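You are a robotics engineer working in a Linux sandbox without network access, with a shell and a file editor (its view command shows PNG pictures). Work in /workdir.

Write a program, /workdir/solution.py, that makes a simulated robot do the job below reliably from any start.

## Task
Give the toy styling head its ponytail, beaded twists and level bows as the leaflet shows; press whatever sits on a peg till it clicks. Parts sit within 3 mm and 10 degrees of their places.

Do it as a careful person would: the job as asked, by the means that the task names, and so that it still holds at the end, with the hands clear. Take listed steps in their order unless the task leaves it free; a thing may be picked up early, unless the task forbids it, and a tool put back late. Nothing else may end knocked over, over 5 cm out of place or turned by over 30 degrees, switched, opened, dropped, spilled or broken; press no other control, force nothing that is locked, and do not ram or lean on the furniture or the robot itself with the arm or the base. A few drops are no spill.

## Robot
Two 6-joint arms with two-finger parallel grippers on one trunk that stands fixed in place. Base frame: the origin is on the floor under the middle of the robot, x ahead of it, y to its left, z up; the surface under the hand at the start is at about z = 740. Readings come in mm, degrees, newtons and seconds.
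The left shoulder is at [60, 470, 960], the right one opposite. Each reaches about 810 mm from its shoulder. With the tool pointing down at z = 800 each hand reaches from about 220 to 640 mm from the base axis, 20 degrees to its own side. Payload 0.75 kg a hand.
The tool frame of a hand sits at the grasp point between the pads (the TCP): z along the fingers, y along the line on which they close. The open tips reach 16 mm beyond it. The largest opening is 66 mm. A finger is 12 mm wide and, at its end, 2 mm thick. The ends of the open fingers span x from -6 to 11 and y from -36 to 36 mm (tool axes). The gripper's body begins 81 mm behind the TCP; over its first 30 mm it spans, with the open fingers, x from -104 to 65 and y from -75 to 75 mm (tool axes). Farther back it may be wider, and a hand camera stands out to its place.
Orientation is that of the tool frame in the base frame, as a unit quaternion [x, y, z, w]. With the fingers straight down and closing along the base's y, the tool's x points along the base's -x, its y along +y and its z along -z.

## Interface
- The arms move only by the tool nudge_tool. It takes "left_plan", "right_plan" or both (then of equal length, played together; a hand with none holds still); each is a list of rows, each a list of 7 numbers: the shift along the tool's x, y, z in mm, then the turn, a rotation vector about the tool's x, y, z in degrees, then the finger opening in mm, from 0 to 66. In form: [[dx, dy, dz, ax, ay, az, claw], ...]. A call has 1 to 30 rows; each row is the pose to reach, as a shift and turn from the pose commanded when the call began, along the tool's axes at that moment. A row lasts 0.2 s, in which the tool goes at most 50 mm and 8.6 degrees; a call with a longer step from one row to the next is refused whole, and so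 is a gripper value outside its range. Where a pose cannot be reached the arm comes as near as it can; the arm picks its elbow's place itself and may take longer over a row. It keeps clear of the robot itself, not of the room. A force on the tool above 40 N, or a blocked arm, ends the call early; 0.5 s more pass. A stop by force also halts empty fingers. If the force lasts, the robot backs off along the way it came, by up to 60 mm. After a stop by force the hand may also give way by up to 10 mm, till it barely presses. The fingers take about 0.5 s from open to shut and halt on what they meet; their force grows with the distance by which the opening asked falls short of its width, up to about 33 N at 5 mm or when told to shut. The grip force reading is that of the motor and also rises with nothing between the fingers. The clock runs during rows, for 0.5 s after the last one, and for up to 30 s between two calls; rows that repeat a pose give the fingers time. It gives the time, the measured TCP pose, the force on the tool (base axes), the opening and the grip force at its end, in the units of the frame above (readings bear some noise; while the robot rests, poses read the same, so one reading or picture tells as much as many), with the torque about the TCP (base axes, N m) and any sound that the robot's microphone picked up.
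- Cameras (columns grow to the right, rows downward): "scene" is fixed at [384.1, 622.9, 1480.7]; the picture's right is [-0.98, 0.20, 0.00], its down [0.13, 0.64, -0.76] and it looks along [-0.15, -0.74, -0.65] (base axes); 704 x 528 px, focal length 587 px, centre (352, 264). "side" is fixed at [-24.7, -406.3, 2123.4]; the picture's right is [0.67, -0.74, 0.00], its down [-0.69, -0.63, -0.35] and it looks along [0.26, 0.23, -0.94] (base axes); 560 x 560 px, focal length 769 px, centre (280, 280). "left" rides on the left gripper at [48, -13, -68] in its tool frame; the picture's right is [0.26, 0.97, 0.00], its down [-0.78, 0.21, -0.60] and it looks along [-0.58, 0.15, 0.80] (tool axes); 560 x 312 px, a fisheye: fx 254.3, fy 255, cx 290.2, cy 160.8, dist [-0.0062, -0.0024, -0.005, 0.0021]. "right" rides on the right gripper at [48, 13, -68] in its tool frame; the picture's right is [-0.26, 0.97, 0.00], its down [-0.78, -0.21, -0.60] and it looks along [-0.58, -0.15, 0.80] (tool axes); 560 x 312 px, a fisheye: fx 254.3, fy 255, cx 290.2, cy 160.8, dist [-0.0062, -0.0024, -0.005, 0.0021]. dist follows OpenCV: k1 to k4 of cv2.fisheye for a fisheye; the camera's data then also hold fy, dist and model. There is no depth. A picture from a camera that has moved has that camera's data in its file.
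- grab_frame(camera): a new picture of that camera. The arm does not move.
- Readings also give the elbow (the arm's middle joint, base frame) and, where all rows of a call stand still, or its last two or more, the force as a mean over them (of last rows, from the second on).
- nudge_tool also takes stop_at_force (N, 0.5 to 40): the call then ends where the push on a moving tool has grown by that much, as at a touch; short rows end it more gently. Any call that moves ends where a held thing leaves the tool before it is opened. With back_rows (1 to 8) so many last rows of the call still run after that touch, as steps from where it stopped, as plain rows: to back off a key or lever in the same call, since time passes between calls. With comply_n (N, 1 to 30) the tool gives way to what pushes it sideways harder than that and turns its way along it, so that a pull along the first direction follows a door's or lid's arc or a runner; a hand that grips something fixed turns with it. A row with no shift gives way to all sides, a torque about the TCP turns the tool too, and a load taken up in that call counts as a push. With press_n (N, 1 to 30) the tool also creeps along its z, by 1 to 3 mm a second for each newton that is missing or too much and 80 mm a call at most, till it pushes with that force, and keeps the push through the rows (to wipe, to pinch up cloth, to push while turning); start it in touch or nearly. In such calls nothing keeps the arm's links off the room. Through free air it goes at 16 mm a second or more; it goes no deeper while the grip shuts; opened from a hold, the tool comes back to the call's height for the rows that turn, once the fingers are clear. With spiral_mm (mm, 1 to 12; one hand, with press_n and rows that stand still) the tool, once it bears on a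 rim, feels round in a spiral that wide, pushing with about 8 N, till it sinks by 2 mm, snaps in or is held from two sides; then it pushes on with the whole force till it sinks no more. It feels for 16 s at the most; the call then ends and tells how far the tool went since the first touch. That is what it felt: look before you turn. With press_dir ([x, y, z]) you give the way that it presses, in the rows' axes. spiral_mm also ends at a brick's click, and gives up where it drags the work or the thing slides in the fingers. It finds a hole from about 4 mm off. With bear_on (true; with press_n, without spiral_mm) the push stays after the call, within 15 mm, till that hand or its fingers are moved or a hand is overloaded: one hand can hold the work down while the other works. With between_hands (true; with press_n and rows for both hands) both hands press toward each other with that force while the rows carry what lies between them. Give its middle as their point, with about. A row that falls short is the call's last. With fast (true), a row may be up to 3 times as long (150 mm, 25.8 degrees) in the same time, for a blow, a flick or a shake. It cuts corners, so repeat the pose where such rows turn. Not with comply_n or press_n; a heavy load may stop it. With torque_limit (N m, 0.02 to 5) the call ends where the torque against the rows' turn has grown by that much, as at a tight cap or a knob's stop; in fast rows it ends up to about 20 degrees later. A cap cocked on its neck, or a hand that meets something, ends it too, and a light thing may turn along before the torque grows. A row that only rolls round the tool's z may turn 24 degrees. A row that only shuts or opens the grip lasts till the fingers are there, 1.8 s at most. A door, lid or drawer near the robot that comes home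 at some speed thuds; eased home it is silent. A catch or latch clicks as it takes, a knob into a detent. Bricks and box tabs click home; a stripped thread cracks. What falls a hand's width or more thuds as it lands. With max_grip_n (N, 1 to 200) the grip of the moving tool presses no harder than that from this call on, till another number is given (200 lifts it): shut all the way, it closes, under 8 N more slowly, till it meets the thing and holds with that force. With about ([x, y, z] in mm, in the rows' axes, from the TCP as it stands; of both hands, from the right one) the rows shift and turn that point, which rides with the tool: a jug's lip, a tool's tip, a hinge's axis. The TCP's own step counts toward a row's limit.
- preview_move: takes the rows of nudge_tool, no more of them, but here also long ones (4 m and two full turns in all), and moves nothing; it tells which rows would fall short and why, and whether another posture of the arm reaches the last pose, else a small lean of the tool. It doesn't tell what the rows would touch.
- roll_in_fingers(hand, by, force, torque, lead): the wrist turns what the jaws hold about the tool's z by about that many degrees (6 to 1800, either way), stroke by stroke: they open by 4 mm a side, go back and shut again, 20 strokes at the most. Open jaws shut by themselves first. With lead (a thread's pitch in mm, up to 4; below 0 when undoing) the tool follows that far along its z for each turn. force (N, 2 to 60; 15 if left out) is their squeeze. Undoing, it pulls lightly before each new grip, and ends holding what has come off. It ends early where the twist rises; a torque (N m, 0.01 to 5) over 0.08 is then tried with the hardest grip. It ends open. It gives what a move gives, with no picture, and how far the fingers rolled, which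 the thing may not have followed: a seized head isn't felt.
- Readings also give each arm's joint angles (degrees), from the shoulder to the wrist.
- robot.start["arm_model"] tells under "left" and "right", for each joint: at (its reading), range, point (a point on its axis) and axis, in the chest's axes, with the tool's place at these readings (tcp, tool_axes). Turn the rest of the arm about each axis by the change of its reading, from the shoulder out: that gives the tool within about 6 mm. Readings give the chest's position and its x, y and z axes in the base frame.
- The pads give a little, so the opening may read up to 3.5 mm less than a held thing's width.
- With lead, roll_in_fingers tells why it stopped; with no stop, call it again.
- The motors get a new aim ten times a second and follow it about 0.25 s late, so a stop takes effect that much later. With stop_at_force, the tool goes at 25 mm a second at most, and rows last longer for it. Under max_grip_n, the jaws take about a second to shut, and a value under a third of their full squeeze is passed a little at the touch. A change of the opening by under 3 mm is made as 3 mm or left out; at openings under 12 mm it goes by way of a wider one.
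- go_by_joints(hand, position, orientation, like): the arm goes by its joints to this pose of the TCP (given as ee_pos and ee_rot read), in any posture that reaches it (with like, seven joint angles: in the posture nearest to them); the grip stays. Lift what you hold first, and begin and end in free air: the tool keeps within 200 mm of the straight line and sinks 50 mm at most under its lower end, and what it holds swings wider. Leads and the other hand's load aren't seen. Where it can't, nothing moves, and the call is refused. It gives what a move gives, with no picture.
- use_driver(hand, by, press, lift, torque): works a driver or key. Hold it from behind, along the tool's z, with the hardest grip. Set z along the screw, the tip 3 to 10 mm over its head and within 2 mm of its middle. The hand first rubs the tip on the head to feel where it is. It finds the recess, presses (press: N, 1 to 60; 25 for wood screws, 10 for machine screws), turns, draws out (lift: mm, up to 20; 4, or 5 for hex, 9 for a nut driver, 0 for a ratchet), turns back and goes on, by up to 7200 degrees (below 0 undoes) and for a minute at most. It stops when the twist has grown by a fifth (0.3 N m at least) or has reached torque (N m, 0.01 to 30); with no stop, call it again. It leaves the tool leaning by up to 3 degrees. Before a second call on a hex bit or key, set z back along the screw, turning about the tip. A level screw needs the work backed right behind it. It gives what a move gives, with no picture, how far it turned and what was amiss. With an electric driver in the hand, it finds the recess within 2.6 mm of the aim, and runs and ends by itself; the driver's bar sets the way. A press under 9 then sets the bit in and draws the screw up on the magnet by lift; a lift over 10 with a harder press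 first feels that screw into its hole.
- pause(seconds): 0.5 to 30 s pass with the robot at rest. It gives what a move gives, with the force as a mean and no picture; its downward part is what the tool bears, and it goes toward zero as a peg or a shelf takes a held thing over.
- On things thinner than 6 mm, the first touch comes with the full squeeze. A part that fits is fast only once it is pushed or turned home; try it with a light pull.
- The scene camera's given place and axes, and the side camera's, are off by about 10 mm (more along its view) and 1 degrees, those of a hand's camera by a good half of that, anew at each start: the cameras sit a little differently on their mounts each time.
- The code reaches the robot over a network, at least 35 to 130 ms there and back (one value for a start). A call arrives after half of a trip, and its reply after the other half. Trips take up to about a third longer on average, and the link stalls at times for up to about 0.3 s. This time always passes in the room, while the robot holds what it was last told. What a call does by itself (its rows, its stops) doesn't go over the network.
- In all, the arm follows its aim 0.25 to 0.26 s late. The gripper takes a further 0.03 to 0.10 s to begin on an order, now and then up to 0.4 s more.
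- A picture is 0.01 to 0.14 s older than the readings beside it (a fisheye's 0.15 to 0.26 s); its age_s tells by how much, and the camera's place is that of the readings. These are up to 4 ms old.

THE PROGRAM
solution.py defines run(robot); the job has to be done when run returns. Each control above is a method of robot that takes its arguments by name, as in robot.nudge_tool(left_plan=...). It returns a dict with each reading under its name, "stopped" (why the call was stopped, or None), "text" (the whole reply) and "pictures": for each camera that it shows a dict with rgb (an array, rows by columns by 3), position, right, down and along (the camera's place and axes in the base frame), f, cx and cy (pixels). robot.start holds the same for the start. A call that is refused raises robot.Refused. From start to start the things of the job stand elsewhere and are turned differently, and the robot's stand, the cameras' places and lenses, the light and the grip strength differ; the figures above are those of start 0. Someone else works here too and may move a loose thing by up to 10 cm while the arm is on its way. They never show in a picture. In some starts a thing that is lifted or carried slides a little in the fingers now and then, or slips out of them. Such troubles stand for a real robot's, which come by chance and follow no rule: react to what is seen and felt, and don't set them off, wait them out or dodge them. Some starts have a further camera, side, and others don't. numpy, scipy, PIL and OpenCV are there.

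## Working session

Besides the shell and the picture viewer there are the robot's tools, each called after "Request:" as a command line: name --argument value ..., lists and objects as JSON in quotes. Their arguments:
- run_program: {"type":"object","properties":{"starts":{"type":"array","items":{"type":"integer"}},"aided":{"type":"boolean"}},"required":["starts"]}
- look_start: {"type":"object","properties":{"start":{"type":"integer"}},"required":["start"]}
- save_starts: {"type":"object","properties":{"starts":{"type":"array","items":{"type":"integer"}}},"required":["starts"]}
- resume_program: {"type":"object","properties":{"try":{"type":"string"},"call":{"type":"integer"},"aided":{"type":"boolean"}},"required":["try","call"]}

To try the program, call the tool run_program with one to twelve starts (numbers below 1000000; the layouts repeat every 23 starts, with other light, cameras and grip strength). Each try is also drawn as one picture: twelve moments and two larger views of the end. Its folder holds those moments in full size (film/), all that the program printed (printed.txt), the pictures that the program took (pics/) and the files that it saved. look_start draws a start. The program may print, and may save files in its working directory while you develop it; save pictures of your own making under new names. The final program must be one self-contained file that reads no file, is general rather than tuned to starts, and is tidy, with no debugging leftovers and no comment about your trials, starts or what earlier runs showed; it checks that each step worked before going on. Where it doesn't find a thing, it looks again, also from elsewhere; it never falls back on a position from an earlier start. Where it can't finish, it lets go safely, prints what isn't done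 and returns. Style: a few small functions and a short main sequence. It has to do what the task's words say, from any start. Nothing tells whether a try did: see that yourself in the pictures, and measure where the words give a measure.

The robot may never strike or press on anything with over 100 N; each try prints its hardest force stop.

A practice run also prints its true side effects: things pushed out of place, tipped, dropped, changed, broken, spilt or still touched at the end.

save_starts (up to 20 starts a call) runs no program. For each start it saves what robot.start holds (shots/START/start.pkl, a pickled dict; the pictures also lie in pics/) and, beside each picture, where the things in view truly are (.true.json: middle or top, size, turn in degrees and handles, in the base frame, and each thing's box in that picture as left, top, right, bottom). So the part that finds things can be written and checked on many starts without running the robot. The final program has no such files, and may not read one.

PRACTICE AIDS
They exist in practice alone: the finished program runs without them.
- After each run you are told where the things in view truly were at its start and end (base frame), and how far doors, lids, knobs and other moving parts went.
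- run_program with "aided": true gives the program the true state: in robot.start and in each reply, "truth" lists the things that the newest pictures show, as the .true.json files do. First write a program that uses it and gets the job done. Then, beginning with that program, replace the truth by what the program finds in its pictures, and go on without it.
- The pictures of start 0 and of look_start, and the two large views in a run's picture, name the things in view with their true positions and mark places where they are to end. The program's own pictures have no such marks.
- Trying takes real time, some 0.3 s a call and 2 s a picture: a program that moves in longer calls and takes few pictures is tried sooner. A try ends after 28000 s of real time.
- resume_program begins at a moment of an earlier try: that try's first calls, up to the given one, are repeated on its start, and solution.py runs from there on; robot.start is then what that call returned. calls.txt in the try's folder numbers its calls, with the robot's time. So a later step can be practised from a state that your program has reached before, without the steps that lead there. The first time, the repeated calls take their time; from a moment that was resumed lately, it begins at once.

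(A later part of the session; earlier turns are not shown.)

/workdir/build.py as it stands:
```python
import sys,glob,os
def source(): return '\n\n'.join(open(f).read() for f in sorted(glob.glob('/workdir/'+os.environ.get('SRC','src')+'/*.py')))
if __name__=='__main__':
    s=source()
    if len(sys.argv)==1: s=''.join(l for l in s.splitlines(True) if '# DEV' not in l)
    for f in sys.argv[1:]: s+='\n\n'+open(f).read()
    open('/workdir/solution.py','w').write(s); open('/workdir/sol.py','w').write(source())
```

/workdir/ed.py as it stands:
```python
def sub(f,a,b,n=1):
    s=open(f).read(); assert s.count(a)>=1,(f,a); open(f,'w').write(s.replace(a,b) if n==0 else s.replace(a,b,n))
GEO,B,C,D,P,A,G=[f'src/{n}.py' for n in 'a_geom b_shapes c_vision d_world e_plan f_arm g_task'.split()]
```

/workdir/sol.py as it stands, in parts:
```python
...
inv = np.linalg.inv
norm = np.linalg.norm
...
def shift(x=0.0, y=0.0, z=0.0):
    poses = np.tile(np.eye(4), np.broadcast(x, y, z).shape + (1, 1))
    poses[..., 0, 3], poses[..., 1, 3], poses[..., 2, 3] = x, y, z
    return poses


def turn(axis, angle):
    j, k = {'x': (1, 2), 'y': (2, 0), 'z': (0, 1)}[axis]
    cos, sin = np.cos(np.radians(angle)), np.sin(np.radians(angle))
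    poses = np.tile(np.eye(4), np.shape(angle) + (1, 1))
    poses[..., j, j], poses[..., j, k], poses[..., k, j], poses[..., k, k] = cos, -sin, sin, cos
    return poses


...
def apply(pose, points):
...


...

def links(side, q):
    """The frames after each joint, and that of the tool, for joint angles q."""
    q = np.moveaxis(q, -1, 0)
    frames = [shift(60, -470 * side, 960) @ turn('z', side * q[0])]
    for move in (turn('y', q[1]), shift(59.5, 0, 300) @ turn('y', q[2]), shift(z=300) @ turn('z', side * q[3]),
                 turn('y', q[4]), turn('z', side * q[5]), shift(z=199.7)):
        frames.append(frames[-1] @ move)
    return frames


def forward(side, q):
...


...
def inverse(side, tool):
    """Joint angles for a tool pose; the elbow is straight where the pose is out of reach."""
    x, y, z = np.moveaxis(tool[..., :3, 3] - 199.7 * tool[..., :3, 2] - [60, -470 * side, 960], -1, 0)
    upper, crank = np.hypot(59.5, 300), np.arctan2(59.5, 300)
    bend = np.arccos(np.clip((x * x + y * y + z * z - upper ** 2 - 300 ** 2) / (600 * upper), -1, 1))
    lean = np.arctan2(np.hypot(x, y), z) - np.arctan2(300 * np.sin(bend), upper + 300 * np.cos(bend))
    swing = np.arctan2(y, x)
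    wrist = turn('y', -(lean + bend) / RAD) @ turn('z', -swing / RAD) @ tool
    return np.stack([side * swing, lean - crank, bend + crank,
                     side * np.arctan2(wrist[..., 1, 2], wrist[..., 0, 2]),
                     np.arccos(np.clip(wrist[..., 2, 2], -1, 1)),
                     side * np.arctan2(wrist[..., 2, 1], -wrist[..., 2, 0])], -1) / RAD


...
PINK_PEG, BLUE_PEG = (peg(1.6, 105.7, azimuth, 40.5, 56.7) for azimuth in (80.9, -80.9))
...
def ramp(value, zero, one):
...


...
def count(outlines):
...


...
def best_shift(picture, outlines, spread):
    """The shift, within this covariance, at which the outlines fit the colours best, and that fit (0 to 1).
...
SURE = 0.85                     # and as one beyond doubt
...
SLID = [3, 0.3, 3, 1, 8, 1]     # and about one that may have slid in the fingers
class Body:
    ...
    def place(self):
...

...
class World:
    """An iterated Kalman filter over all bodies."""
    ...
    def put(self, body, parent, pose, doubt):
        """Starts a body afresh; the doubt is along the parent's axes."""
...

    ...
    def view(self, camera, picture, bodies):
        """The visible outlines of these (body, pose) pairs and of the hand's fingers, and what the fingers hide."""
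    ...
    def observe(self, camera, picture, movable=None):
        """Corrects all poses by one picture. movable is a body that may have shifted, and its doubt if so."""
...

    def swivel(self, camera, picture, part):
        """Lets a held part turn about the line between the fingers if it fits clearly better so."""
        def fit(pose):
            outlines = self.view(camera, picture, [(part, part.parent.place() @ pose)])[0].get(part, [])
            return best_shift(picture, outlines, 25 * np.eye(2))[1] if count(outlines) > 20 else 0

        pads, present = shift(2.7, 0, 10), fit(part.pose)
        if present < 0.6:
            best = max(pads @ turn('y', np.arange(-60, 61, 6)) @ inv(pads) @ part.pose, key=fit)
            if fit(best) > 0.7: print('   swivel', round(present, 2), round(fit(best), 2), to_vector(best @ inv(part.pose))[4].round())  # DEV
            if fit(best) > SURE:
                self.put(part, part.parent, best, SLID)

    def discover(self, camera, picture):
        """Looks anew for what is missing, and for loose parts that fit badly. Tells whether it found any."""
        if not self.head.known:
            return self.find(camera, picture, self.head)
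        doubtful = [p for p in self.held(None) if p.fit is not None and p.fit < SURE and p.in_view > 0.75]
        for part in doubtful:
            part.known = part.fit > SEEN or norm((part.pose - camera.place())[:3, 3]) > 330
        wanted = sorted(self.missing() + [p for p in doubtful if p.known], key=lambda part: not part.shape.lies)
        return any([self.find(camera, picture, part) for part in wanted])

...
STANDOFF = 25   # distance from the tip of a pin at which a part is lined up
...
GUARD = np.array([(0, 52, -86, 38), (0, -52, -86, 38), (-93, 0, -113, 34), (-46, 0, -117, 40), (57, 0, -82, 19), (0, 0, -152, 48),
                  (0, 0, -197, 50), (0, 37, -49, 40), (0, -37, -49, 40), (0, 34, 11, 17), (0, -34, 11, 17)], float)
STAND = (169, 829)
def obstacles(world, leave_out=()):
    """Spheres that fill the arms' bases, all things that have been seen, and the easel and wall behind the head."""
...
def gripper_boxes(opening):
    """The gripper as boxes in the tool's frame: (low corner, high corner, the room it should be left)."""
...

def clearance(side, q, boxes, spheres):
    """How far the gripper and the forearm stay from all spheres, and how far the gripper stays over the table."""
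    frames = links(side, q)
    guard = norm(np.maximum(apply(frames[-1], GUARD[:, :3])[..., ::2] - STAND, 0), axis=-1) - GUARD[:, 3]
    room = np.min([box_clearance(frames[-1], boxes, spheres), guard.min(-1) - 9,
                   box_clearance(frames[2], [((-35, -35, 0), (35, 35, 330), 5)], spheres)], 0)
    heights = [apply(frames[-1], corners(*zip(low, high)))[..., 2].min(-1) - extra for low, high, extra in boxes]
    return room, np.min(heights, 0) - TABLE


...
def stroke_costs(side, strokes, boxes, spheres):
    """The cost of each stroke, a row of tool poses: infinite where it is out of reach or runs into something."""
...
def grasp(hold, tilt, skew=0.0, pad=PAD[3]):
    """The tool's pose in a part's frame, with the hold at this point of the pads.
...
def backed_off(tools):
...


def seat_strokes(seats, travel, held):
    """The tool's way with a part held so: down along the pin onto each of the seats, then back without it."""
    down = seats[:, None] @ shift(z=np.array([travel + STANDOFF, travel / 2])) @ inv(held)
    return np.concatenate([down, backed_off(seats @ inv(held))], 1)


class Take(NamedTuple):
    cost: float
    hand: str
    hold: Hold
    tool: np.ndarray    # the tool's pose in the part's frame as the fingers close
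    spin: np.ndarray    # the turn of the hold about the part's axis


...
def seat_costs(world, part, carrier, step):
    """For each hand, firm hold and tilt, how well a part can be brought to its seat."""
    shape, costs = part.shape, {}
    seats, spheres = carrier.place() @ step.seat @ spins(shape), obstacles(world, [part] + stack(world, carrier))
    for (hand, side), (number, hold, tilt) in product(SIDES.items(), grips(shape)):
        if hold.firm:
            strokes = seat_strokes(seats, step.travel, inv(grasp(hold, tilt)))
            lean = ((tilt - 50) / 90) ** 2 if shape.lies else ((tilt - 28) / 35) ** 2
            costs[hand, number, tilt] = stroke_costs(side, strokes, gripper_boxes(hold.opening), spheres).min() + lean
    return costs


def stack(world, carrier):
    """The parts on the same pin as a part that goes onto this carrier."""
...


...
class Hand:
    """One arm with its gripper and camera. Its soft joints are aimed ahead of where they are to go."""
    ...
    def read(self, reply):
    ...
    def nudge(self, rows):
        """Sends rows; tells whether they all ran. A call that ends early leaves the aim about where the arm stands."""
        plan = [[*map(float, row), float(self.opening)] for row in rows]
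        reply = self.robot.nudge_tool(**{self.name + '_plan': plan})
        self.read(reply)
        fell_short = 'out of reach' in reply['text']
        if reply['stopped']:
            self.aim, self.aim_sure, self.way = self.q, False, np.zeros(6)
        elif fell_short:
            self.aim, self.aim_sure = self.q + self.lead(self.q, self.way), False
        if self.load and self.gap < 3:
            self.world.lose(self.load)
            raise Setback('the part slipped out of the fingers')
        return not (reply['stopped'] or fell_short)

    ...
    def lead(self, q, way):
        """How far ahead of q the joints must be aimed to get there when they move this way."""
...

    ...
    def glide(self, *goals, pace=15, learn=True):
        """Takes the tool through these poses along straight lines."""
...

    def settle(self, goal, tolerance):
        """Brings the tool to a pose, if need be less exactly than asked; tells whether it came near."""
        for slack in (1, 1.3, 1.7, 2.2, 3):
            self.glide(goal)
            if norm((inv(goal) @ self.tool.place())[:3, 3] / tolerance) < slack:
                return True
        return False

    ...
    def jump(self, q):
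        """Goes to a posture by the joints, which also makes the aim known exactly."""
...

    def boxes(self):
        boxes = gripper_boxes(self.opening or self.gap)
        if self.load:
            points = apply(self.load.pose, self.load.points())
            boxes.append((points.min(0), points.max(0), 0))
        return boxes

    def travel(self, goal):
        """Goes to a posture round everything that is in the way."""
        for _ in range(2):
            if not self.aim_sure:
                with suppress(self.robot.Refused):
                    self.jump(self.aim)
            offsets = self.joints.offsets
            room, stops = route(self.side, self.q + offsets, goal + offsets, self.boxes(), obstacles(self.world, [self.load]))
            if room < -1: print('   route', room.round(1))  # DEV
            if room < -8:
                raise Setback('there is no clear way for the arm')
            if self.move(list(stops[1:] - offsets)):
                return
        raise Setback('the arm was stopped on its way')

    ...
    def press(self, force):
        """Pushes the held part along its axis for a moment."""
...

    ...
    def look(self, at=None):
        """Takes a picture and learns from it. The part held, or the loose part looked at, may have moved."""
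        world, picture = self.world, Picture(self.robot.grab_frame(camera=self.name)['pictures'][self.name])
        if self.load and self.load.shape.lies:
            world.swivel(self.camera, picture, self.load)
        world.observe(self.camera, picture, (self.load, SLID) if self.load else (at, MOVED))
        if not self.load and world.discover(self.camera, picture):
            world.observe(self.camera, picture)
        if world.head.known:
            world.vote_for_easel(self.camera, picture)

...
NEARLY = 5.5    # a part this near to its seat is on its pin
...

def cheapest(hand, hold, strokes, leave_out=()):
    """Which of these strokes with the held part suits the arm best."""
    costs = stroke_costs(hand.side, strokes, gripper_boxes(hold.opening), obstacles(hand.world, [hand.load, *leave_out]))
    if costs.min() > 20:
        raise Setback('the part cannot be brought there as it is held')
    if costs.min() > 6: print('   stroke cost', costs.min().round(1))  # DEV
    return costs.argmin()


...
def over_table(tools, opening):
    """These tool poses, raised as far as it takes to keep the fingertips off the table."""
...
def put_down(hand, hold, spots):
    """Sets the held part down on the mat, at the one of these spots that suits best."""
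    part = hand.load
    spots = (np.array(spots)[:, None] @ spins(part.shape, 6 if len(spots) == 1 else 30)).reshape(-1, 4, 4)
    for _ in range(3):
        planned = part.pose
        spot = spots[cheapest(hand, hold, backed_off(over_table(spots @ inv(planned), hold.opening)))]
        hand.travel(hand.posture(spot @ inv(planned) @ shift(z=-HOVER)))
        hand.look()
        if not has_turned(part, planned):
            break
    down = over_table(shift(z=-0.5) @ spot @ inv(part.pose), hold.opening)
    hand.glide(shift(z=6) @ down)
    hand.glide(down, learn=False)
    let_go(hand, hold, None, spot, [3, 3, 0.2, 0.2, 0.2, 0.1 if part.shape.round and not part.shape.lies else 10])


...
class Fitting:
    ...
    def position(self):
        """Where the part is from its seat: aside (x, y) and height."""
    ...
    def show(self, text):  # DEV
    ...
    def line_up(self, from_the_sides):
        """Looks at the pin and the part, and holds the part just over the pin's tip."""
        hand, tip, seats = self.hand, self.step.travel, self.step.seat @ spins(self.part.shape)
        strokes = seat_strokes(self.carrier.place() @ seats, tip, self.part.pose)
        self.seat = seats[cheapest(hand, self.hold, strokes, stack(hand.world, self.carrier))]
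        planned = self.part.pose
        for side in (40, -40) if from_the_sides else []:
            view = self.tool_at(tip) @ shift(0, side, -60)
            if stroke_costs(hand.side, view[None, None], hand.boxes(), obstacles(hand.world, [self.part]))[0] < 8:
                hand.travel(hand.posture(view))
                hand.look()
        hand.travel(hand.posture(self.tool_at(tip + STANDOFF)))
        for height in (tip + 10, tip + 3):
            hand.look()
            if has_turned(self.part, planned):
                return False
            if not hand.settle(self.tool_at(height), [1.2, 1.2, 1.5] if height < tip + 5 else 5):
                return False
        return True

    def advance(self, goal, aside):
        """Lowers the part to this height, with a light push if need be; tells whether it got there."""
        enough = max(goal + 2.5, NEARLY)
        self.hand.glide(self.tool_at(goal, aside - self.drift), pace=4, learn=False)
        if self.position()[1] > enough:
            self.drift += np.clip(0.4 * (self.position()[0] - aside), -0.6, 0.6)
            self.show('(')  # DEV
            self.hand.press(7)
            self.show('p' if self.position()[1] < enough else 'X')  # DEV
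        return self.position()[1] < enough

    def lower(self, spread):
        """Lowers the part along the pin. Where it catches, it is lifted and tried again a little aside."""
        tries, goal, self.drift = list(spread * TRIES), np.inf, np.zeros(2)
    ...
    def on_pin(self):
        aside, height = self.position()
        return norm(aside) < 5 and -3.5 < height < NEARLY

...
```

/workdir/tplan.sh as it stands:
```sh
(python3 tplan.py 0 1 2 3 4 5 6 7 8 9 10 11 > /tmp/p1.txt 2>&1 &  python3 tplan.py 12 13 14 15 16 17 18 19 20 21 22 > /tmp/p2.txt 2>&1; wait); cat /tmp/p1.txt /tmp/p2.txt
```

View /workdir/v/a.png

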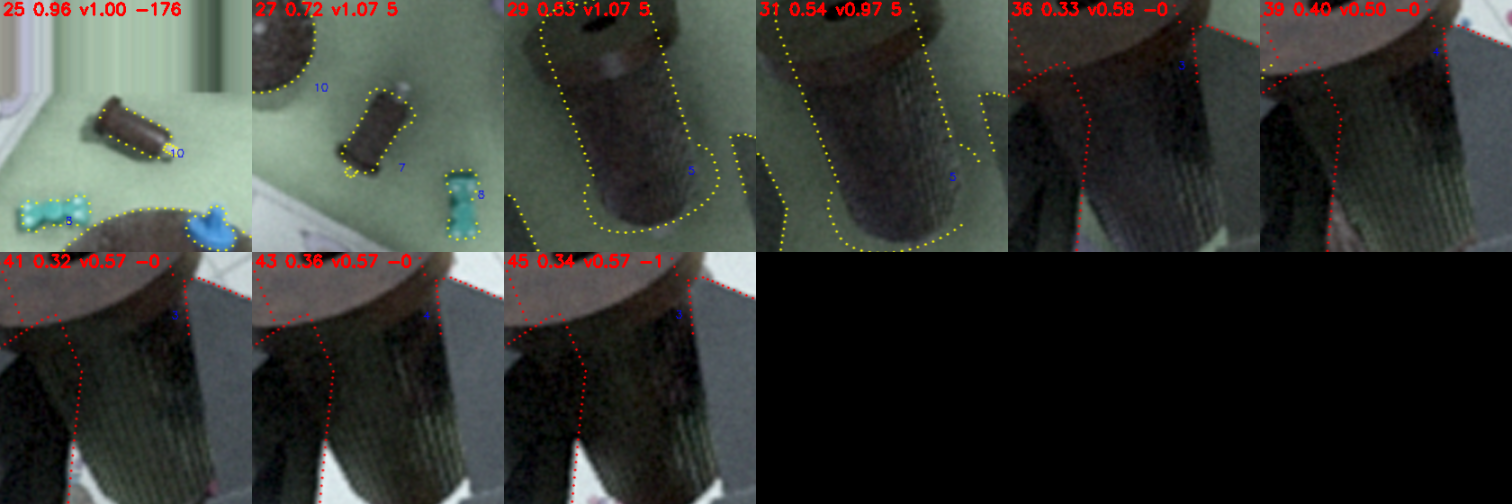

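```bash
cd /workdir && python3 - <<'E'
from ed import *
i=open(D).read(); a=i.index("    def swivel("); b=i.index("    def discover(")
i=i[:a]+'''    def fit_at(self, camera, picture, part, place):
        outlines = self.view(camera, picture, [(part, place)])[0].get(part, [])
        return best_shift(picture, outlines, 25 * np.eye(2))[1] if count(outlines) > 20 else 0

    def swivel(self, camera, picture, part):
        """Lets a held part turn about the line between the fingers if it fits clearly better so."""
        if self.fit_at(camera, picture, part, part.place()) < 0.6:
            poses = shift(2.7, 0, 10) @ turn('y', np.arange(-60, 61, 6)) @ shift(-2.7, 0, -10) @ part.pose
            fits = [self.fit_at(camera, picture, part, place) for place in part.parent.place() @ poses]
            if max(fits) > SURE:
                print('   swivel', round(max(fits), 2), 6 * np.argmax(fits) - 60)  # DEV
                self.put(part, part.parent, poses[np.argmax(fits)], SLID)

    def reverse(self, camera, picture, part):
        """Turns a lying part end for end if it fits better so, and tells whether it did."""
        middle = shift(*(part.pose @ inv(part.shape.rest) @ [0, 0, part.shape.rest[2, 3], 1])[:3])
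        pose = middle @ turn('z', 180) @ inv(middle) @ part.pose
        better = self.fit_at(camera, picture, part, pose) > self.fit_at(camera, picture, part, part.pose) + 0.08
        if part.name == 'stem': print('   reverse', *(round(self.fit_at(camera, picture, part, p), 2) for p in (part.pose, pose)))  # DEV
        if better:
            self.put(part, None, pose, [3, 3, 0.2, 0.2, 0.2, 8])
        return better

'''+i[b:]
open(D,'w').write(i)
sub(D,"(part.pose @ inv(part.shape.rest) @ [0, 0, part.shape.rest[2, 3], 1])[:3]","apply(part.pose, part.pieces[0][1]).mean(0)")
sub(A,"""        if not self.load and world.discover(self.camera, picture):
""","""        if at and at.known and at.shape.lies and world.reverse(self.camera, picture, at):
            world.observe(self.camera, picture)
        if not self.load and world.discover(self.camera, picture):
""")
sub(A,"(1, 1.3, 1.7, 2.2, 3)","(1, 1.3, 1.8, 2.7, 4.5)")
# the aim is made known again before any further move
sub(A,'''        """Sends rows; tells whether they all ran. A call that ends early leaves the aim about where the arm stands."""''',
      '''        """Sends rows; tells whether they all ran. After a call that ends early the arm is aimed where it stands."""''')
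sub(A,"""        fell_short = 'out of reach' in reply['text']
        if reply['stopped']:
            self.aim, self.aim_sure, self.way = self.q, False, np.zeros(6)
        elif fell_short:
            self.aim, self.aim_sure = self.q + self.lead(self.q, self.way), False
""","""        ended_early = reply['stopped'] or 'out of reach' in reply['text']
        if ended_early:
            self.aim, self.aim_sure, self.way = self.q, False, np.zeros(6)
            self.regain_aim()
""")
sub(A,"return not (reply['stopped'] or fell_short)","return not ended_early")
sub(A,"""    def boxes(self):""","""    def regain_aim(self):
        with suppress(self.robot.Refused):
            if not self.aim_sure:
                self.jump(self.q + self.lead(self.q, self.way))

    def boxes(self):""")
sub(A,"""            if not self.aim_sure:
                with suppress(self.robot.Refused):
                    self.jump(self.aim)
""","""            self.regain_aim()
""")
# presses are planned clear of the stand
sub(P,'''def clearance(side, q, boxes, spheres):''','''def off_stand(tools):
    return (norm(np.maximum(apply(tools, GUARD[:, :3])[..., ::2] - STAND, 0), axis=-1) - GUARD[:, 3]).min(-1)


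def clearance(side, q, boxes, spheres):''')
sub(P,"""    guard = norm(np.maximum(apply(frames[-1], GUARD[:, :3])[..., ::2] - STAND, 0), axis=-1) - GUARD[:, 3]
""","")
sub(P,"guard.min(-1) - 9","off_stand(frames[-1]) - 9")
i=open(P).read(); a=i.index("def seat_strokes("); b=i.index("class Take(")
i=i[:a]+'''def fitting_costs(side, seats, step, held, hold, spheres):
    """The cost of lowering a part, held so, onto each of the seats, pressing it and leaving it there.

    A press aims the soft shoulder well ahead, and that aim too has to keep off the robot's stand.
    """
    home, down = seats @ inv(held), seats[:, None] @ shift(z=np.array([step.travel + STANDOFF, step.travel / 2])) @ inv(held)
    costs = stroke_costs(side, np.concatenate([down, backed_off(home)], 1), gripper_boxes(hold.opening), spheres)
    aim = inverse(side, home) + [0, 2.5, 0, 0, 0, 0]
    aim[:, 0] += np.clip(side * np.cross(seats[:, :3, 2], seats[:, :3, 3] - shoulder(side))[:, 2] / 38, -6, 6)
    return costs + 6 * step.clicks * ramp(off_stand(forward(side, aim)), 12, -12)


'''+i[b:]
open(P,'w').write(i)
sub(P,"""            strokes = seat_strokes(seats, step.travel, inv(grasp(hold, tilt)))
""","")
sub(P,"stroke_costs(side, strokes, gripper_boxes(hold.opening), spheres).min() + lean","fitting_costs(side, seats, step, inv(grasp(hold, tilt)), hold, spheres).min() + lean")
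sub(GEO,'''def links(side, q):''','''def shoulder(side):
    return np.array([60, -470 * side, 960])


def links(side, q):''')
sub(GEO,"shift(60, -470 * side, 960) @","shift(*shoulder(side)) @")
sub(GEO,"- [60, -470 * side, 960], -1, 0)","- shoulder(side), -1, 0)")
i=open(G).read(); a=i.index("def cheapest("); b=i.index("    if costs.min() > 20")
i=i[:a]+'''def cheapest(costs):
'''+i[b:]
open(G,'w').write(i)
sub(G,"""        spot = spots[cheapest(hand, hold, backed_off(over_table(spots @ inv(planned), hold.opening)))]
""","""        strokes = backed_off(over_table(spots @ inv(planned), hold.opening))
        spot = spots[cheapest(stroke_costs(hand.side, strokes, gripper_boxes(hold.opening), obstacles(hand.world, [part])))]
""")
sub(G,"""        strokes = seat_strokes(self.carrier.place() @ seats, tip, self.part.pose)
        self.seat = seats[cheapest(hand, self.hold, strokes, stack(hand.world, self.carrier))]
        planned = self.part.pose
""","""        planned, spheres = self.part.pose, obstacles(hand.world, [self.part] + stack(hand.world, self.carrier))
        self.seat = seats[cheapest(fitting_costs(hand.side, self.carrier.place() @ seats, self.step, planned, self.hold, spheres))]
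""")
sub(G,"""            self.show('p' if self.position()[1] < enough else 'X')  # DEV
""","""            self.show('p' if self.position()[1] < enough else 'X')  # DEV
        if enough < self.position()[1] < self.step.travel - 1 and not self.hand.clicked:
            self.hand.press(13)
            self.show('q' if self.position()[1] < enough else 'Y')  # DEV
""")
sub(G,"-3.5 < height < NEARLY","-3.5 < height < NEARLY + 1")
E
cat > x5.py <<'E'
np.set_printoptions(suppress=True,linewidth=200,precision=2)
def run(robot):
    w=World(); h=Hand(robot,w,'left'); print(h.q,h.force,h.gap,robot.start['text'][-300:])
    h.jump(h.q+h.lead(h.q,h.way)); print(h.q,h.force,h.gap,h.tool.place()[:3,3])
    h.opening=0
    d=PINK_PEG[:3,2]; h.glide(shift(*30*d)@h.tool.place(),pace=5,learn=False); print(h.q,h.force,h.gap,h.tool.place()[:3,3],30*d)
E
python3 build.py x5.py
```

```text
(no output)
```

Request:
resume_program --try "020_start52" --call 174

```text
start 52: the program ran to its end; ended at 305 s after 2 calls; force stops 0; side effects: sty twist pink is still touched; picture: runs/021_start52/film.png
truly, at the start (base frame, mm): pink toy scrunchie middle [282.0, 19.0, 747.0], turned -44.0 degrees; yellow ponytail ring middle [524.0, 52.0, 746.0], turned -1.0 degrees; white hair bead middle [276.0, -353.0, 748.0], turned -135.0 degrees; purple hair bead middle [283.0, 131.0, 748.0], turned 40.0 degrees; white hair bead middle [472.0, -187.0, 748.0], turned -46.0 degrees; purple hair bead middle [263.0, -169.0, 748.0], turned 16.0 degrees; ponytail stem middle [361.0, 161.0, 751.0], turned -56.0 degrees; curly hair puff middle [480.0, -25.0, 763.0], turned 56.0 degrees; pink banded hair twist middle [369.0, 82.0, 750.0], turned 164.0 degrees; pink ball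 bobble middle [556.0, 122.0, 751.0], turned -5.0 degrees; blue banded hair twist middle [462.0, -368.0, 750.0], turned 50.0 degrees; blue ball bobble middle [442.0, -299.0, 751.0], turned -112.0 degrees; green toy bow middle [365.0, 33.0, 748.0], turned -167.0 degrees; green toy bow middle [200.0, -220.0, 748.0], turned -155.0 degrees; grooved mirror post middle [453.0, 472.0, 790.0], turned 90.0 degrees; floral chest drawer middle [348.0, 497.0, 780.0], turned -87.0 degrees
truly, at the end (base frame, mm): pink toy scrunchie middle [378.0, -100.0, 916.0], turned -60.0 degrees; yellow ponytail ring middle [378.0, -101.0, 930.0], turned 27.0 degrees; white hair bead middle [276.0, -353.0, 748.0], turned -135.0 degrees; purple hair bead middle [283.0, 131.0, 748.0], turned 40.0 degrees; white hair bead middle [472.0, -187.0, 748.0], turned -46.0 degrees; purple hair bead middle [263.0, -169.0, 748.0], turned 16.0 degrees; ponytail stem middle [378.0, -101.0, 928.0], turned 59.0 degrees; curly hair puff middle [378.0, -101.0, 968.0], turned 71.0 degrees; pink banded hair twist middle [396.0, -13.0, 922.0], turned 166.0 degrees; pink ball bobble middle [556.0, 122.0, 751.0], turned -5.0 degrees; blue banded hair twist middle [462.0, -368.0, 750.0], turned 50.0 degrees; blue ball bobble middle [442.0, -299.0, 751.0], turned -112.0 degrees; green toy bow middle [365.0, 33.0, 748.0], turned -167.0 degrees; green toy bow middle [200.0, -220.0, 748.0], turned -155.0 degrees; leaflet middle [637.0, -226.0, 873.0], turned -90.0 degrees; white two-by-two brick middle [307.0, -664.0, 752.0], turned 86.0 degrees
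[  67.71   36.3    97.17 -116.2    37.38    5.22] [ 2.4 13.3 18.2] 19.6 .4
right_grip_force: 0.1
right_joint angles: [9.8, -25.3, 0.0, 105.3, 0.2, 95.0, -0.3]
right_elbow: [-12.9, -482.9, 1256.9]
left joints allow a turn about the tool's z of: [180.0, -170.0]
chest position: [-0.2, 0.7, 960.0]
chest axes: [[1.0, 0.0, 0.0001], [0.0, 1.0, -0.0004], [-0.0001, 0.0004, 1.0]]
[  67.72   36.28   97.12 -115.99   37.47    5.11] [-2.7  1.1 -0.4] 19.6 [386.73 -39.35 890.26]
[  66.16   31.22  102.32 -117.99   36.31    6.31] [  3.  -11.2  -6.9] 19.6 [389.39 -17.15 908.43] [ 3.61 22.53 19.48]
```

```bash
cd /workdir && bash tplan.sh | cut -c1-170; python3 build.py dev.py; cp -r src src_022
```

```text
0 (378, -100) stst:r-104s15/5.8>>l50/0.7 bltw:r50s-5/4.3 bobo:l0/6.1>>r36/2.2 18s
1 (428, -150) bobo:r-38R/12.1>>r36/1.4 24s
2 (428, -150) riri:r-28s-3/7.6 whbe:r10/3.8>>l28/0.7 bobo:l36/7.1>>r36/1.5 23s
3 (478, 100) stst:r90s82R/9.1>>l75/0.6 pitw:r-90s90R/11.0>>l60/1.9 bobo:l0/4.5 43s
4 (428, 0) bltw:r61s15/5.7 13s
5 (478, -100) stst:l-90s90R/6.6>>r75/0.6 pitw:l114s66R/10.1>>l50/1.8 36s
6 (378, -100) whbe:r-14/3.4>>l20/0.3 bobo:r28R/15.2>>r0/4.2 27s
7 (428, -50) pitw:r75/5.3 bltw:r90/5.4>>r50/2.1 52s
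8 (428, -50) whbe:l36/5.1>>r10/0.9 9s
9 (428, -100) whbe:r20/3.7>>l20/0.5 13s
10 (478, 50) bobo:r0/4.7>>l28/1.4 11s
11 (428, -150) pitw:l90s90R/6.6>>r60/1.3 bobo:r0/9.1 37s
12 (478, -50) stst:l-120/4.8>>l90/1.3 whbe:r0/3.6>>l28/0.5 blbo:r-51s-14R/12.3>>r28/0.3 bobo:r0/4.8>>l28/1.5 14s
13 (478, -100) riri:l0/4.5>>r28/1.2 bobo:r36/4.6 10s
14 (428, -150) bltw:r50s5/4.4 bobo:r-14/29.9>>r36/1.7 14s
15 (378, -100) riri:r-14/4.3 blbo:l-51s-14R/17.7>>r20/0.6 bobo:l-50/7.5>>l20/1.2 bobo:r-28/12.4 40s
16 (428, 50) pube:r36s5/7.6 14s
17 (428, -50) bobo:r0/5.1>>l20/1.7 bobo:l-38R/19.1>>r0/3.9 33s
18 (478, -150) whbe:r-14/4.3>>l20/1.1 whbe:r36s-3/9.0 14s
19 (428, -150) whbe:r20/4.1>>l28/0.8 bobo:l-50/9.2>>r28/2.1 26s
20 (428, -50) pitw:r90/5.4>>l60/2.3 bltw:r52s-15/6.1 47s
21 (428, 50)  8s
22 (428, -150) pitw:l-112s66R/10.6>>r60/1.2 bobo:r28R/9.5>>r36/1.3 48s
```

Request:
run_program --starts '[49,26,72,52,60,64,46,51]'

```text
start 49: the program ran to its end; ended at 956 s after 378 calls; force stops 0; side effects: none; picture: runs/022_start49/film.png
truly, at the start (base frame, mm): pink toy scrunchie middle [375.0, 229.0, 747.0], turned -88.0 degrees; yellow ponytail ring middle [556.0, 327.0, 746.0], turned -93.0 degrees; white hair bead middle [583.0, -193.0, 748.0], turned 47.0 degrees; purple hair bead middle [354.0, -8.0, 748.0], turned -101.0 degrees; white hair bead middle [412.0, 291.0, 748.0], turned 6.0 degrees; purple hair bead middle [353.0, -200.0, 748.0], turned -128.0 degrees; ponytail stem middle [514.0, 24.0, 751.0], turned -104.0 degrees; curly hair puff middle [578.0, -50.0, 763.0], turned -94.0 degrees; pink banded hair twist middle [563.0, 55.0, 750.0], turned 152.0 degrees; pink ball bobble middle [534.0, 227.0, 751.0], turned -84.0 degrees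; blue banded hair twist middle [501.0, -111.0, 750.0], turned 98.0 degrees; blue ball bobble middle [390.0, -95.0, 751.0], turned 152.0 degrees; green toy bow middle [321.0, 135.0, 748.0], turned -131.0 degrees; green toy bow middle [421.0, -36.0, 748.0], turned 13.0 degrees
truly, at the end (base frame, mm): pink toy scrunchie middle [478.0, 99.0, 916.0], turned 0.0 degrees; yellow ponytail ring middle [478.0, 98.0, 930.0], turned 12.0 degrees; white hair bead middle [583.0, -193.0, 748.0], turned 47.0 degrees; purple hair bead middle [354.0, -8.0, 748.0], turned -101.0 degrees; white hair bead middle [412.0, 291.0, 748.0], turned 6.0 degrees; purple hair bead middle [353.0, -200.0, 748.0], turned -128.0 degrees; ponytail stem middle [478.0, 99.0, 928.0], turned 159.0 degrees; curly hair puff middle [478.0, 99.0, 968.0], turned 12.0 degrees; pink banded hair twist middle [306.0, -64.0, 748.0], turned -14.0 degrees; pink ball bobble middle [534.0, 227.0, 751.0], turned -84.0 degrees; blue banded hair twist middle [501.0, -111.0, 750.0], turned 98.0 degrees; blue ball bobble middle [390.0, -95.0, 751.0], turned 152.0 degrees; green toy bow middle [321.0, 135.0, 748.0], turned -131.0 degrees; green toy bow middle [421.0, -36.0, 748.0], turned 13.0 degrees; white round brick middle [338.0, -460.0, 752.0], turned 84.0 degrees; white one-by-two brick middle [337.0, -513.0, 752.0], turned -89.0 degrees
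Not done: pink twist, blue twist, white bead, white bead, purple bead, purple bead, pink bobble, blue bobble, bow, bow. The pink twist: it kept going wrong. calls 378 real 846 cpu 326

start 26: the program ran to its end; ended at 1323 s after 719 calls; force stops 0; side effects: none; picture: runs/022_start26/film.png
truly, at the start (base frame, mm): pink toy scrunchie middle [375.0, 229.0, 747.0], turned -88.0 degrees; yellow ponytail ring middle [556.0, 327.0, 746.0], turned -93.0 degrees; white hair bead middle [583.0, -193.0, 748.0], turned 47.0 degrees; purple hair bead middle [354.0, -8.0, 748.0], turned -101.0 degrees; white hair bead middle [412.0, 291.0, 748.0], turned 6.0 degrees; purple hair bead middle [353.0, -200.0, 748.0], turned -128.0 degrees; ponytail stem middle [514.0, 24.0, 751.0], turned -104.0 degrees; curly hair puff middle [578.0, -50.0, 763.0], turned -94.0 degrees; pink banded hair twist middle [563.0, 55.0, 750.0], turned 152.0 degrees; pink ball bobble middle [534.0, 227.0, 751.0], turned -84.0 degrees; blue banded hair twist middle [501.0, -111.0, 750.0], turned 98.0 degrees; blue ball bobble middle [390.0, -95.0, 751.0], turned 152.0 degrees; green toy bow middle [321.0, 135.0, 748.0], turned -131.0 degrees; green toy bow middle [421.0, -36.0, 748.0], turned 13.0 degrees
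truly, at the end (base frame, mm): pink toy scrunchie middle [477.0, 100.0, 916.0], turned 76.0 degrees; yellow ponytail ring middle [478.0, 100.0, 930.0], turned 12.0 degrees; white hair bead middle [489.0, 36.0, 899.0], turned -51.0 degrees; purple hair bead middle [491.0, 174.0, 909.0], turned -19.0 degrees; white hair bead middle [490.0, 162.0, 899.0], turned -68.0 degrees; purple hair bead middle [491.0, 25.0, 909.0], turned -16.0 degrees; ponytail stem middle [478.0, 99.0, 928.0], turned 158.0 degrees; curly hair puff middle [478.0, 99.0, 968.0], turned 10.0 degrees; pink banded hair twist middle [490.0, 165.0, 903.0], turned 55.0 degrees; pink ball bobble middle [494.0, 189.0, 924.0], turned 110.0 degrees; blue banded hair twist middle [490.0, 34.0, 903.0], turned -161.0 degrees; blue ball bobble middle [494.0, 9.0, 924.0], turned 169.0 degrees; green toy bow middle [430.0, 132.0, 879.0], turned -128.0 degrees; green toy bow middle [430.0, 66.0, 879.0], turned 128.0 degrees; white round brick middle [338.0, -460.0, 752.0], turned 84.0 degrees; white one-by-two brick middle [337.0, -513.0, 752.0], turned -89.0 degrees
calls 719 real 1159 cpu 171

start 72: the program ran to its end; ended at 54 s after 26 calls; force stops 0; side effects: none; picture: runs/022_start72/film.png
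truly, at the start (base frame, mm): pink toy scrunchie middle [375.0, 229.0, 747.0], turned -88.0 degrees; yellow ponytail ring middle [556.0, 326.0, 746.0], turned -93.0 degrees; white hair bead middle [582.0, -193.0, 748.0], turned 47.0 degrees; purple hair bead middle [354.0, -8.0, 748.0], turned -101.0 degrees; white hair bead middle [412.0, 291.0, 748.0], turned 6.0 degrees; purple hair bead middle [353.0, -201.0, 748.0], turned -128.0 degrees; ponytail stem middle [514.0, 24.0, 751.0], turned -104.0 degrees; curly hair puff middle [578.0, -50.0, 763.0], turned -94.0 degrees; pink banded hair twist middle [563.0, 54.0, 750.0], turned 152.0 degrees; pink ball bobble middle [534.0, 227.0, 751.0], turned -84.0 degrees; blue banded hair twist middle [501.0, -112.0, 750.0], turned 98.0 degrees; blue ball bobble middle [390.0, -95.0, 751.0], turned 152.0 degrees; green toy bow middle [321.0, 135.0, 748.0], turned -131.0 degrees; green toy bow middle [421.0, -37.0, 748.0], turned 13.0 degrees
truly, at the end (base frame, mm): pink toy scrunchie middle [375.0, 229.0, 747.0], turned -88.0 degrees; yellow ponytail ring middle [556.0, 326.0, 746.0], turned -93.0 degrees; white hair bead middle [582.0, -193.0, 748.0], turned 47.0 degrees; purple hair bead middle [354.0, -8.0, 748.0], turned -101.0 degrees; white hair bead middle [412.0, 291.0, 748.0], turned 6.0 degrees; purple hair bead middle [353.0, -201.0, 748.0], turned -128.0 degrees; ponytail stem middle [514.0, 24.0, 751.0], turned -104.0 degrees; curly hair puff middle [578.0, -50.0, 763.0], turned -94.0 degrees; pink banded hair twist middle [563.0, 54.0, 750.0], turned 152.0 degrees; pink ball bobble middle [534.0, 227.0, 751.0], turned -84.0 degrees; blue banded hair twist middle [501.0, -112.0, 750.0], turned 98.0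 degrees; blue ball bobble middle [390.0, -95.0, 751.0], turned 152.0 degrees; green toy bow middle [321.0, 135.0, 748.0], turned -131.0 degrees; green toy bow middle [421.0, -37.0, 748.0], turned 13.0 degrees; white round brick middle [338.0, -461.0, 752.0], turned 84.0 degrees; white one-by-two brick middle [336.0, -514.0, 752.0], turned -89.0 degrees
Not done: stem, scrunchie, ring, puff, pink twist, blue twist, white bead, white bead, purple bead, purple bead, pink bobble, blue bobble, bow, bow. The stem: the head is nowhere to be seen. calls 26 real 32 cpu 2

start 52: the program ran to its end; ended at 719 s after 434 calls; force stops 0; side effects: none; picture: runs/022_start52/film.png
truly, at the start (base frame, mm): pink toy scrunchie middle [282.0, 19.0, 747.0], turned -44.0 degrees; yellow ponytail ring middle [524.0, 52.0, 746.0], turned -1.0 degrees; white hair bead middle [276.0, -353.0, 748.0], turned -135.0 degrees; purple hair bead middle [283.0, 131.0, 748.0], turned 40.0 degrees; white hair bead middle [472.0, -187.0, 748.0], turned -46.0 degrees; purple hair bead middle [263.0, -169.0, 748.0], turned 16.0 degrees; ponytail stem middle [361.0, 161.0, 751.0], turned -56.0 degrees; curly hair puff middle [480.0, -25.0, 763.0], turned 56.0 degrees; pink banded hair twist middle [369.0, 82.0, 750.0], turned 164.0 degrees; pink ball bobble middle [556.0, 122.0, 751.0], turned -5.0 degrees; blue banded hair twist middle [462.0, -368.0, 750.0], turned 50.0 degrees; blue ball bobble middle [442.0, -299.0, 751.0], turned -112.0 degrees; green toy bow middle [365.0, 33.0, 748.0], turned -167.0 degrees; green toy bow middle [200.0, -220.0, 748.0], turned -155.0 degrees; grooved mirror post middle [453.0, 472.0, 790.0], turned 90.0 degrees; floral chest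 drawer middle [348.0, 497.0, 780.0], turned -87.0 degrees
truly, at the end (base frame, mm): pink toy scrunchie middle [379.0, -100.0, 916.0], turned -61.0 degrees; yellow ponytail ring middle [379.0, -101.0, 930.0], turned -1.0 degrees; white hair bead middle [390.0, -38.0, 899.0], turned 64.0 degrees; purple hair bead middle [391.0, -26.0, 909.0], turned -31.0 degrees; white hair bead middle [389.0, -164.0, 899.0], turned 97.0 degrees; purple hair bead middle [392.0, -175.0, 909.0], turned 169.0 degrees; ponytail stem middle [378.0, -101.0, 928.0], turned 60.0 degrees; curly hair puff middle [378.0, -101.0, 968.0], turned 71.0 degrees; pink banded hair twist middle [390.0, -35.0, 903.0], turned 60.0 degrees; pink ball bobble middle [394.0, -11.0, 924.0], turned 134.0 degrees; blue banded hair twist middle [390.0, -166.0, 903.0], turned -123.0 degrees; blue ball bobble middle [394.0, -191.0, 924.0], turned -110.0 degrees; green toy bow middle [330.0, -68.0, 879.0], turned 52.0 degrees; green toy bow middle [330.0, -134.0, 879.0], turned 128.0 degrees; white two-by-two brick middle [307.0, -664.0, 752.0], turned 86.0 degrees; white round brick middle [238.0, -660.0, 752.0], turned 84.0 degrees
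calls 434 real 589 cpu 74

start 60: the program ran to its end; ended at 786 s after 468 calls; force stops 0; side effects: none; picture: runs/022_start60/film.png
truly, at the start (base frame, mm): pink toy scrunchie middle [299.0, 30.0, 747.0], turned -16.0 degrees; yellow ponytail ring middle [366.0, -32.0, 746.0], turned -141.0 degrees; white hair bead middle [276.0, -87.0, 748.0], turned 155.0 degrees; purple hair bead middle [302.0, -144.0, 748.0], turned 174.0 degrees; white hair bead middle [436.0, -10.0, 748.0], turned -93.0 degrees; purple hair bead middle [288.0, -33.0, 748.0], turned 131.0 degrees; ponytail stem middle [521.0, -249.0, 751.0], turned -89.0 degrees; curly hair puff middle [512.0, -325.0, 763.0], turned -100.0 degrees; pink banded hair twist middle [417.0, 119.0, 750.0], turned -105.0 degrees; pink ball bobble middle [327.0, -97.0, 751.0], turned -47.0 degrees; blue banded hair twist middle [347.0, -251.0, 750.0], turned -141.0 degrees; blue ball bobble middle [446.0, -368.0, 751.0], turned 21.0 degrees; green toy bow middle [539.0, -182.0, 748.0], turned 37.0 degrees; green toy bow middle [355.0, -333.0, 748.0], turned 147.0 degrees
truly, at the end (base frame, mm): pink toy scrunchie middle [428.0, -150.0, 916.0], turned 0.0 degrees; yellow ponytail ring middle [429.0, -151.0, 930.0], turned -5.0 degrees; white hair bead middle [439.0, -88.0, 899.0], turned -88.0 degrees; purple hair bead middle [441.0, -225.0, 909.0], turned 111.0 degrees; white hair bead middle [440.0, -214.0, 899.0], turned -173.0 degrees; purple hair bead middle [441.0, -76.0, 909.0], turned -55.0 degrees; ponytail stem middle [428.0, -151.0, 928.0], turned 46.0 degrees; curly hair puff middle [428.0, -151.0, 968.0], turned 111.0 degrees; pink banded hair twist middle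 [440.0, -85.0, 903.0], turned 170.0 degrees; pink ball bobble middle [444.0, -61.0, 924.0], turned 57.0 degrees; blue banded hair twist middle [440.0, -216.0, 903.0], turned -123.0 degrees; blue ball bobble middle [444.0, -241.0, 924.0], turned 47.0 degrees; green toy bow middle [380.0, -184.0, 879.0], turned 129.0 degrees; green toy bow middle [380.0, -118.0, 879.0], turned 52.0 degrees; floral chest drawer middle [398.0, 447.0, 780.0], turned -87.0 degrees; gold drawer knob middle [303.0, 467.0, 749.0], turned -90.0 degrees
calls 468 real 630 cpu 64

start 64: the program ran to its end; ended at 816 s after 478 calls; force stops 0; side effects: none; picture: runs/022_start64/film.png
truly, at the start (base frame, mm): pink toy scrunchie middle [326.0, -198.0, 747.0], turned -135.0 degrees; yellow ponytail ring middle [313.0, 81.0, 746.0], turned 143.0 degrees; white hair bead middle [575.0, -266.0, 748.0], turned 28.0 degrees; purple hair bead middle [342.0, -118.0, 748.0], turned 29.0 degrees; white hair bead middle [557.0, -174.0, 748.0], turned -122.0 degrees; purple hair bead middle [551.0, -373.0, 748.0], turned 59.0 degrees; ponytail stem middle [330.0, -273.0, 751.0], turned -131.0 degrees; curly hair puff middle [458.0, -260.0, 763.0], turned -150.0 degrees; pink banded hair twist middle [462.0, 58.0, 750.0], turned -135.0 degrees; pink ball bobble middle [553.0, -12.0, 751.0], turned -114.0 degrees; blue banded hair twist middle [397.0, -437.0, 750.0], turned -150.0 degrees; blue ball bobble middle [479.0, -423.0, 751.0], turned -30.0 degrees; green toy bow middle [381.0, -43.0, 748.0], turned 106.0 degrees; green toy bow middle [438.0, -361.0, 748.0], turned 18.0 degrees
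truly, at the end (base frame, mm): pink toy scrunchie middle [478.0, -151.0, 916.0], turned 29.0 degrees; yellow ponytail ring middle [478.0, -150.0, 930.0], turned 126.0 degrees; white hair bead middle [489.0, -88.0, 899.0], turned 0.0 degrees; purple hair bead middle [491.0, -77.0, 909.0], turned 24.0 degrees; white hair bead middle [490.0, -214.0, 899.0], turned 40.0 degrees; purple hair bead middle [492.0, -225.0, 909.0], turned -139.0 degrees; ponytail stem middle [478.0, -151.0, 928.0], turned -166.0 degrees; curly hair puff middle [478.0, -151.0, 968.0], turned -166.0 degrees; pink banded hair twist middle [490.0, -85.0, 903.0], turned 161.0 degrees; pink ball bobble middle [494.0, -61.0, 924.0], turned -51.0 degrees; blue banded hair twist middle [490.0, -217.0, 903.0], turned -122.0 degrees; blue ball bobble middle [494.0, -241.0, 924.0], turned 97.0 degrees; green toy bow middle [430.0, -184.0, 879.0], turned -52.0 degrees; green toy bow middle [430.0, -118.0, 879.0], turned -128.0 degrees; floral chest drawer middle [448.0, 447.0, 780.0], turned -87.0 degrees; gold drawer knob middle [353.0, 467.0, 749.0], turned -90.0 degrees
calls 478 real 617 cpu 64

start 46: the program ran to its end; ended at 798 s after 481 calls; force stops 0; side effects: none; picture: runs/022_start46/film.png
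truly, at the start (base frame, mm): pink toy scrunchie middle [296.0, -195.0, 747.0], turned -14.0 degrees; yellow ponytail ring middle [496.0, 11.0, 746.0], turned 81.0 degrees; white hair bead middle [262.0, -292.0, 748.0], turned 105.0 degrees; purple hair bead middle [262.0, 87.0, 748.0], turned -123.0 degrees; white hair bead middle [310.0, 126.0, 748.0], turned 135.0 degrees; purple hair bead middle [237.0, -44.0, 748.0], turned 88.0 degrees; ponytail stem middle [479.0, -156.0, 751.0], turned -60.0 degrees; curly hair puff middle [384.0, -246.0, 763.0], turned -83.0 degrees; pink banded hair twist middle [365.0, 158.0, 750.0], turned -110.0 degrees; pink ball bobble middle [435.0, 192.0, 751.0], turned 39.0 degrees; blue banded hair twist middle [429.0, -347.0, 750.0], turned -166.0 degrees; blue ball bobble middle [348.0, -4.0, 751.0], turned 139.0 degrees; green toy bow middle [523.0, 153.0, 748.0], turned -62.0 degrees; green toy bow middle [355.0, -359.0, 748.0], turned 78.0 degrees; leaflet middle [635.0, -236.0, 873.0], turned -90.0 degrees
truly, at the end (base frame, mm): pink toy scrunchie middle [378.0, -101.0, 916.0], turned 2.0 degrees; yellow ponytail ring middle [377.0, -101.0, 930.0], turned 77.0 degrees; white hair bead middle [390.0, -164.0, 899.0], turned 159.0 degrees; purple hair bead middle [391.0, -27.0, 909.0], turned 140.0 degrees; white hair bead middle [389.0, -38.0, 899.0], turned 7.0 degrees; purple hair bead middle [391.0, -175.0, 909.0], turned 98.0 degrees; ponytail stem middle [378.0, -101.0, 928.0], turned 68.0 degrees; curly hair puff middle [378.0, -101.0, 968.0], turned 69.0 degrees; pink banded hair twist middle [390.0, -35.0, 903.0], turned 59.0 degrees; pink ball bobble middle [394.0, -11.0, 924.0], turned -141.0 degrees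; blue banded hair twist middle [390.0, -167.0, 903.0], turned -58.0 degrees; blue ball bobble middle [394.0, -191.0, 924.0], turned 46.0 degrees; green toy bow middle [330.0, -134.0, 879.0], turned -52.0 degrees; green toy bow middle [330.0, -68.0, 879.0], turned 52.0 degrees; floral chest drawer middle [348.0, 497.0, 780.0], turned -87.0 degrees; grooved mirror post middle [453.0, 472.0, 790.0], turned 90.0 degrees
calls 481 real 643 cpu 68

start 51: the program ran to its end; ended at 857 s after 509 calls; force stops 0; side effects: none; picture: runs/022_start51/film.png
truly, at the start (base frame, mm): pink toy scrunchie middle [406.0, -210.0, 747.0], turned -171.0 degrees; yellow ponytail ring middle [440.0, 64.0, 746.0], turned 93.0 degrees; white hair bead middle [403.0, -297.0, 748.0], turned 143.0 degrees; purple hair bead middle [614.0, 134.0, 748.0], turned 92.0 degrees; white hair bead middle [351.0, 125.0, 748.0], turned -2.0 degrees; purple hair bead middle [463.0, -319.0, 748.0], turned 33.0 degrees; ponytail stem middle [588.0, 46.0, 751.0], turned -34.0 degrees; curly hair puff middle [573.0, -226.0, 763.0], turned 136.0 degrees; pink banded hair twist middle [583.0, -23.0, 750.0], turned -15.0 degrees; pink ball bobble middle [476.0, 14.0, 751.0], turned -168.0 degrees; blue banded hair twist middle [453.0, -399.0, 750.0], turned 173.0 degrees; blue ball bobble middle [370.0, 6.0, 751.0], turned -129.0 degrees; green toy bow middle [350.0, -102.0, 748.0], turned 28.0 degrees; green toy bow middle [289.0, -53.0, 748.0], turned 113.0 degrees
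truly, at the end (base frame, mm): pink toy scrunchie middle [477.0, -101.0, 916.0], turned 71.0 degrees; yellow ponytail ring middle [477.0, -101.0, 930.0], turned 153.0 degrees; white hair bead middle [489.0, -164.0, 899.0], turned -168.0 degrees; purple hair bead middle [491.0, -27.0, 909.0], turned 170.0 degrees; white hair bead middle [490.0, -38.0, 899.0], turned -162.0 degrees; purple hair bead middle [491.0, -175.0, 909.0], turned 72.0 degrees; ponytail stem middle [478.0, -101.0, 928.0], turned 26.0 degrees; curly hair puff middle [478.0, -101.0, 968.0], turned 118.0 degrees; pink banded hair twist middle [490.0, -35.0, 903.0], turned -168.0 degrees; pink ball bobble middle [494.0, -11.0, 924.0], turned -62.0 degrees; blue banded hair twist middle [490.0, -167.0, 903.0], turned -138.0 degrees; blue ball bobble middle [494.0, -191.0, 924.0], turned 148.0 degrees; green toy bow middle [430.0, -134.0, 879.0], turned -52.0 degrees; green toy bow middle [430.0, -68.0, 879.0], turned 52.0 degrees; floral chest drawer middle [448.0, 497.0, 780.0], turned -87.0 degrees; gold drawer knob middle [353.0, 517.0, 749.0], turned -90.0 degrees
calls 509 real 700 cpu 90
```

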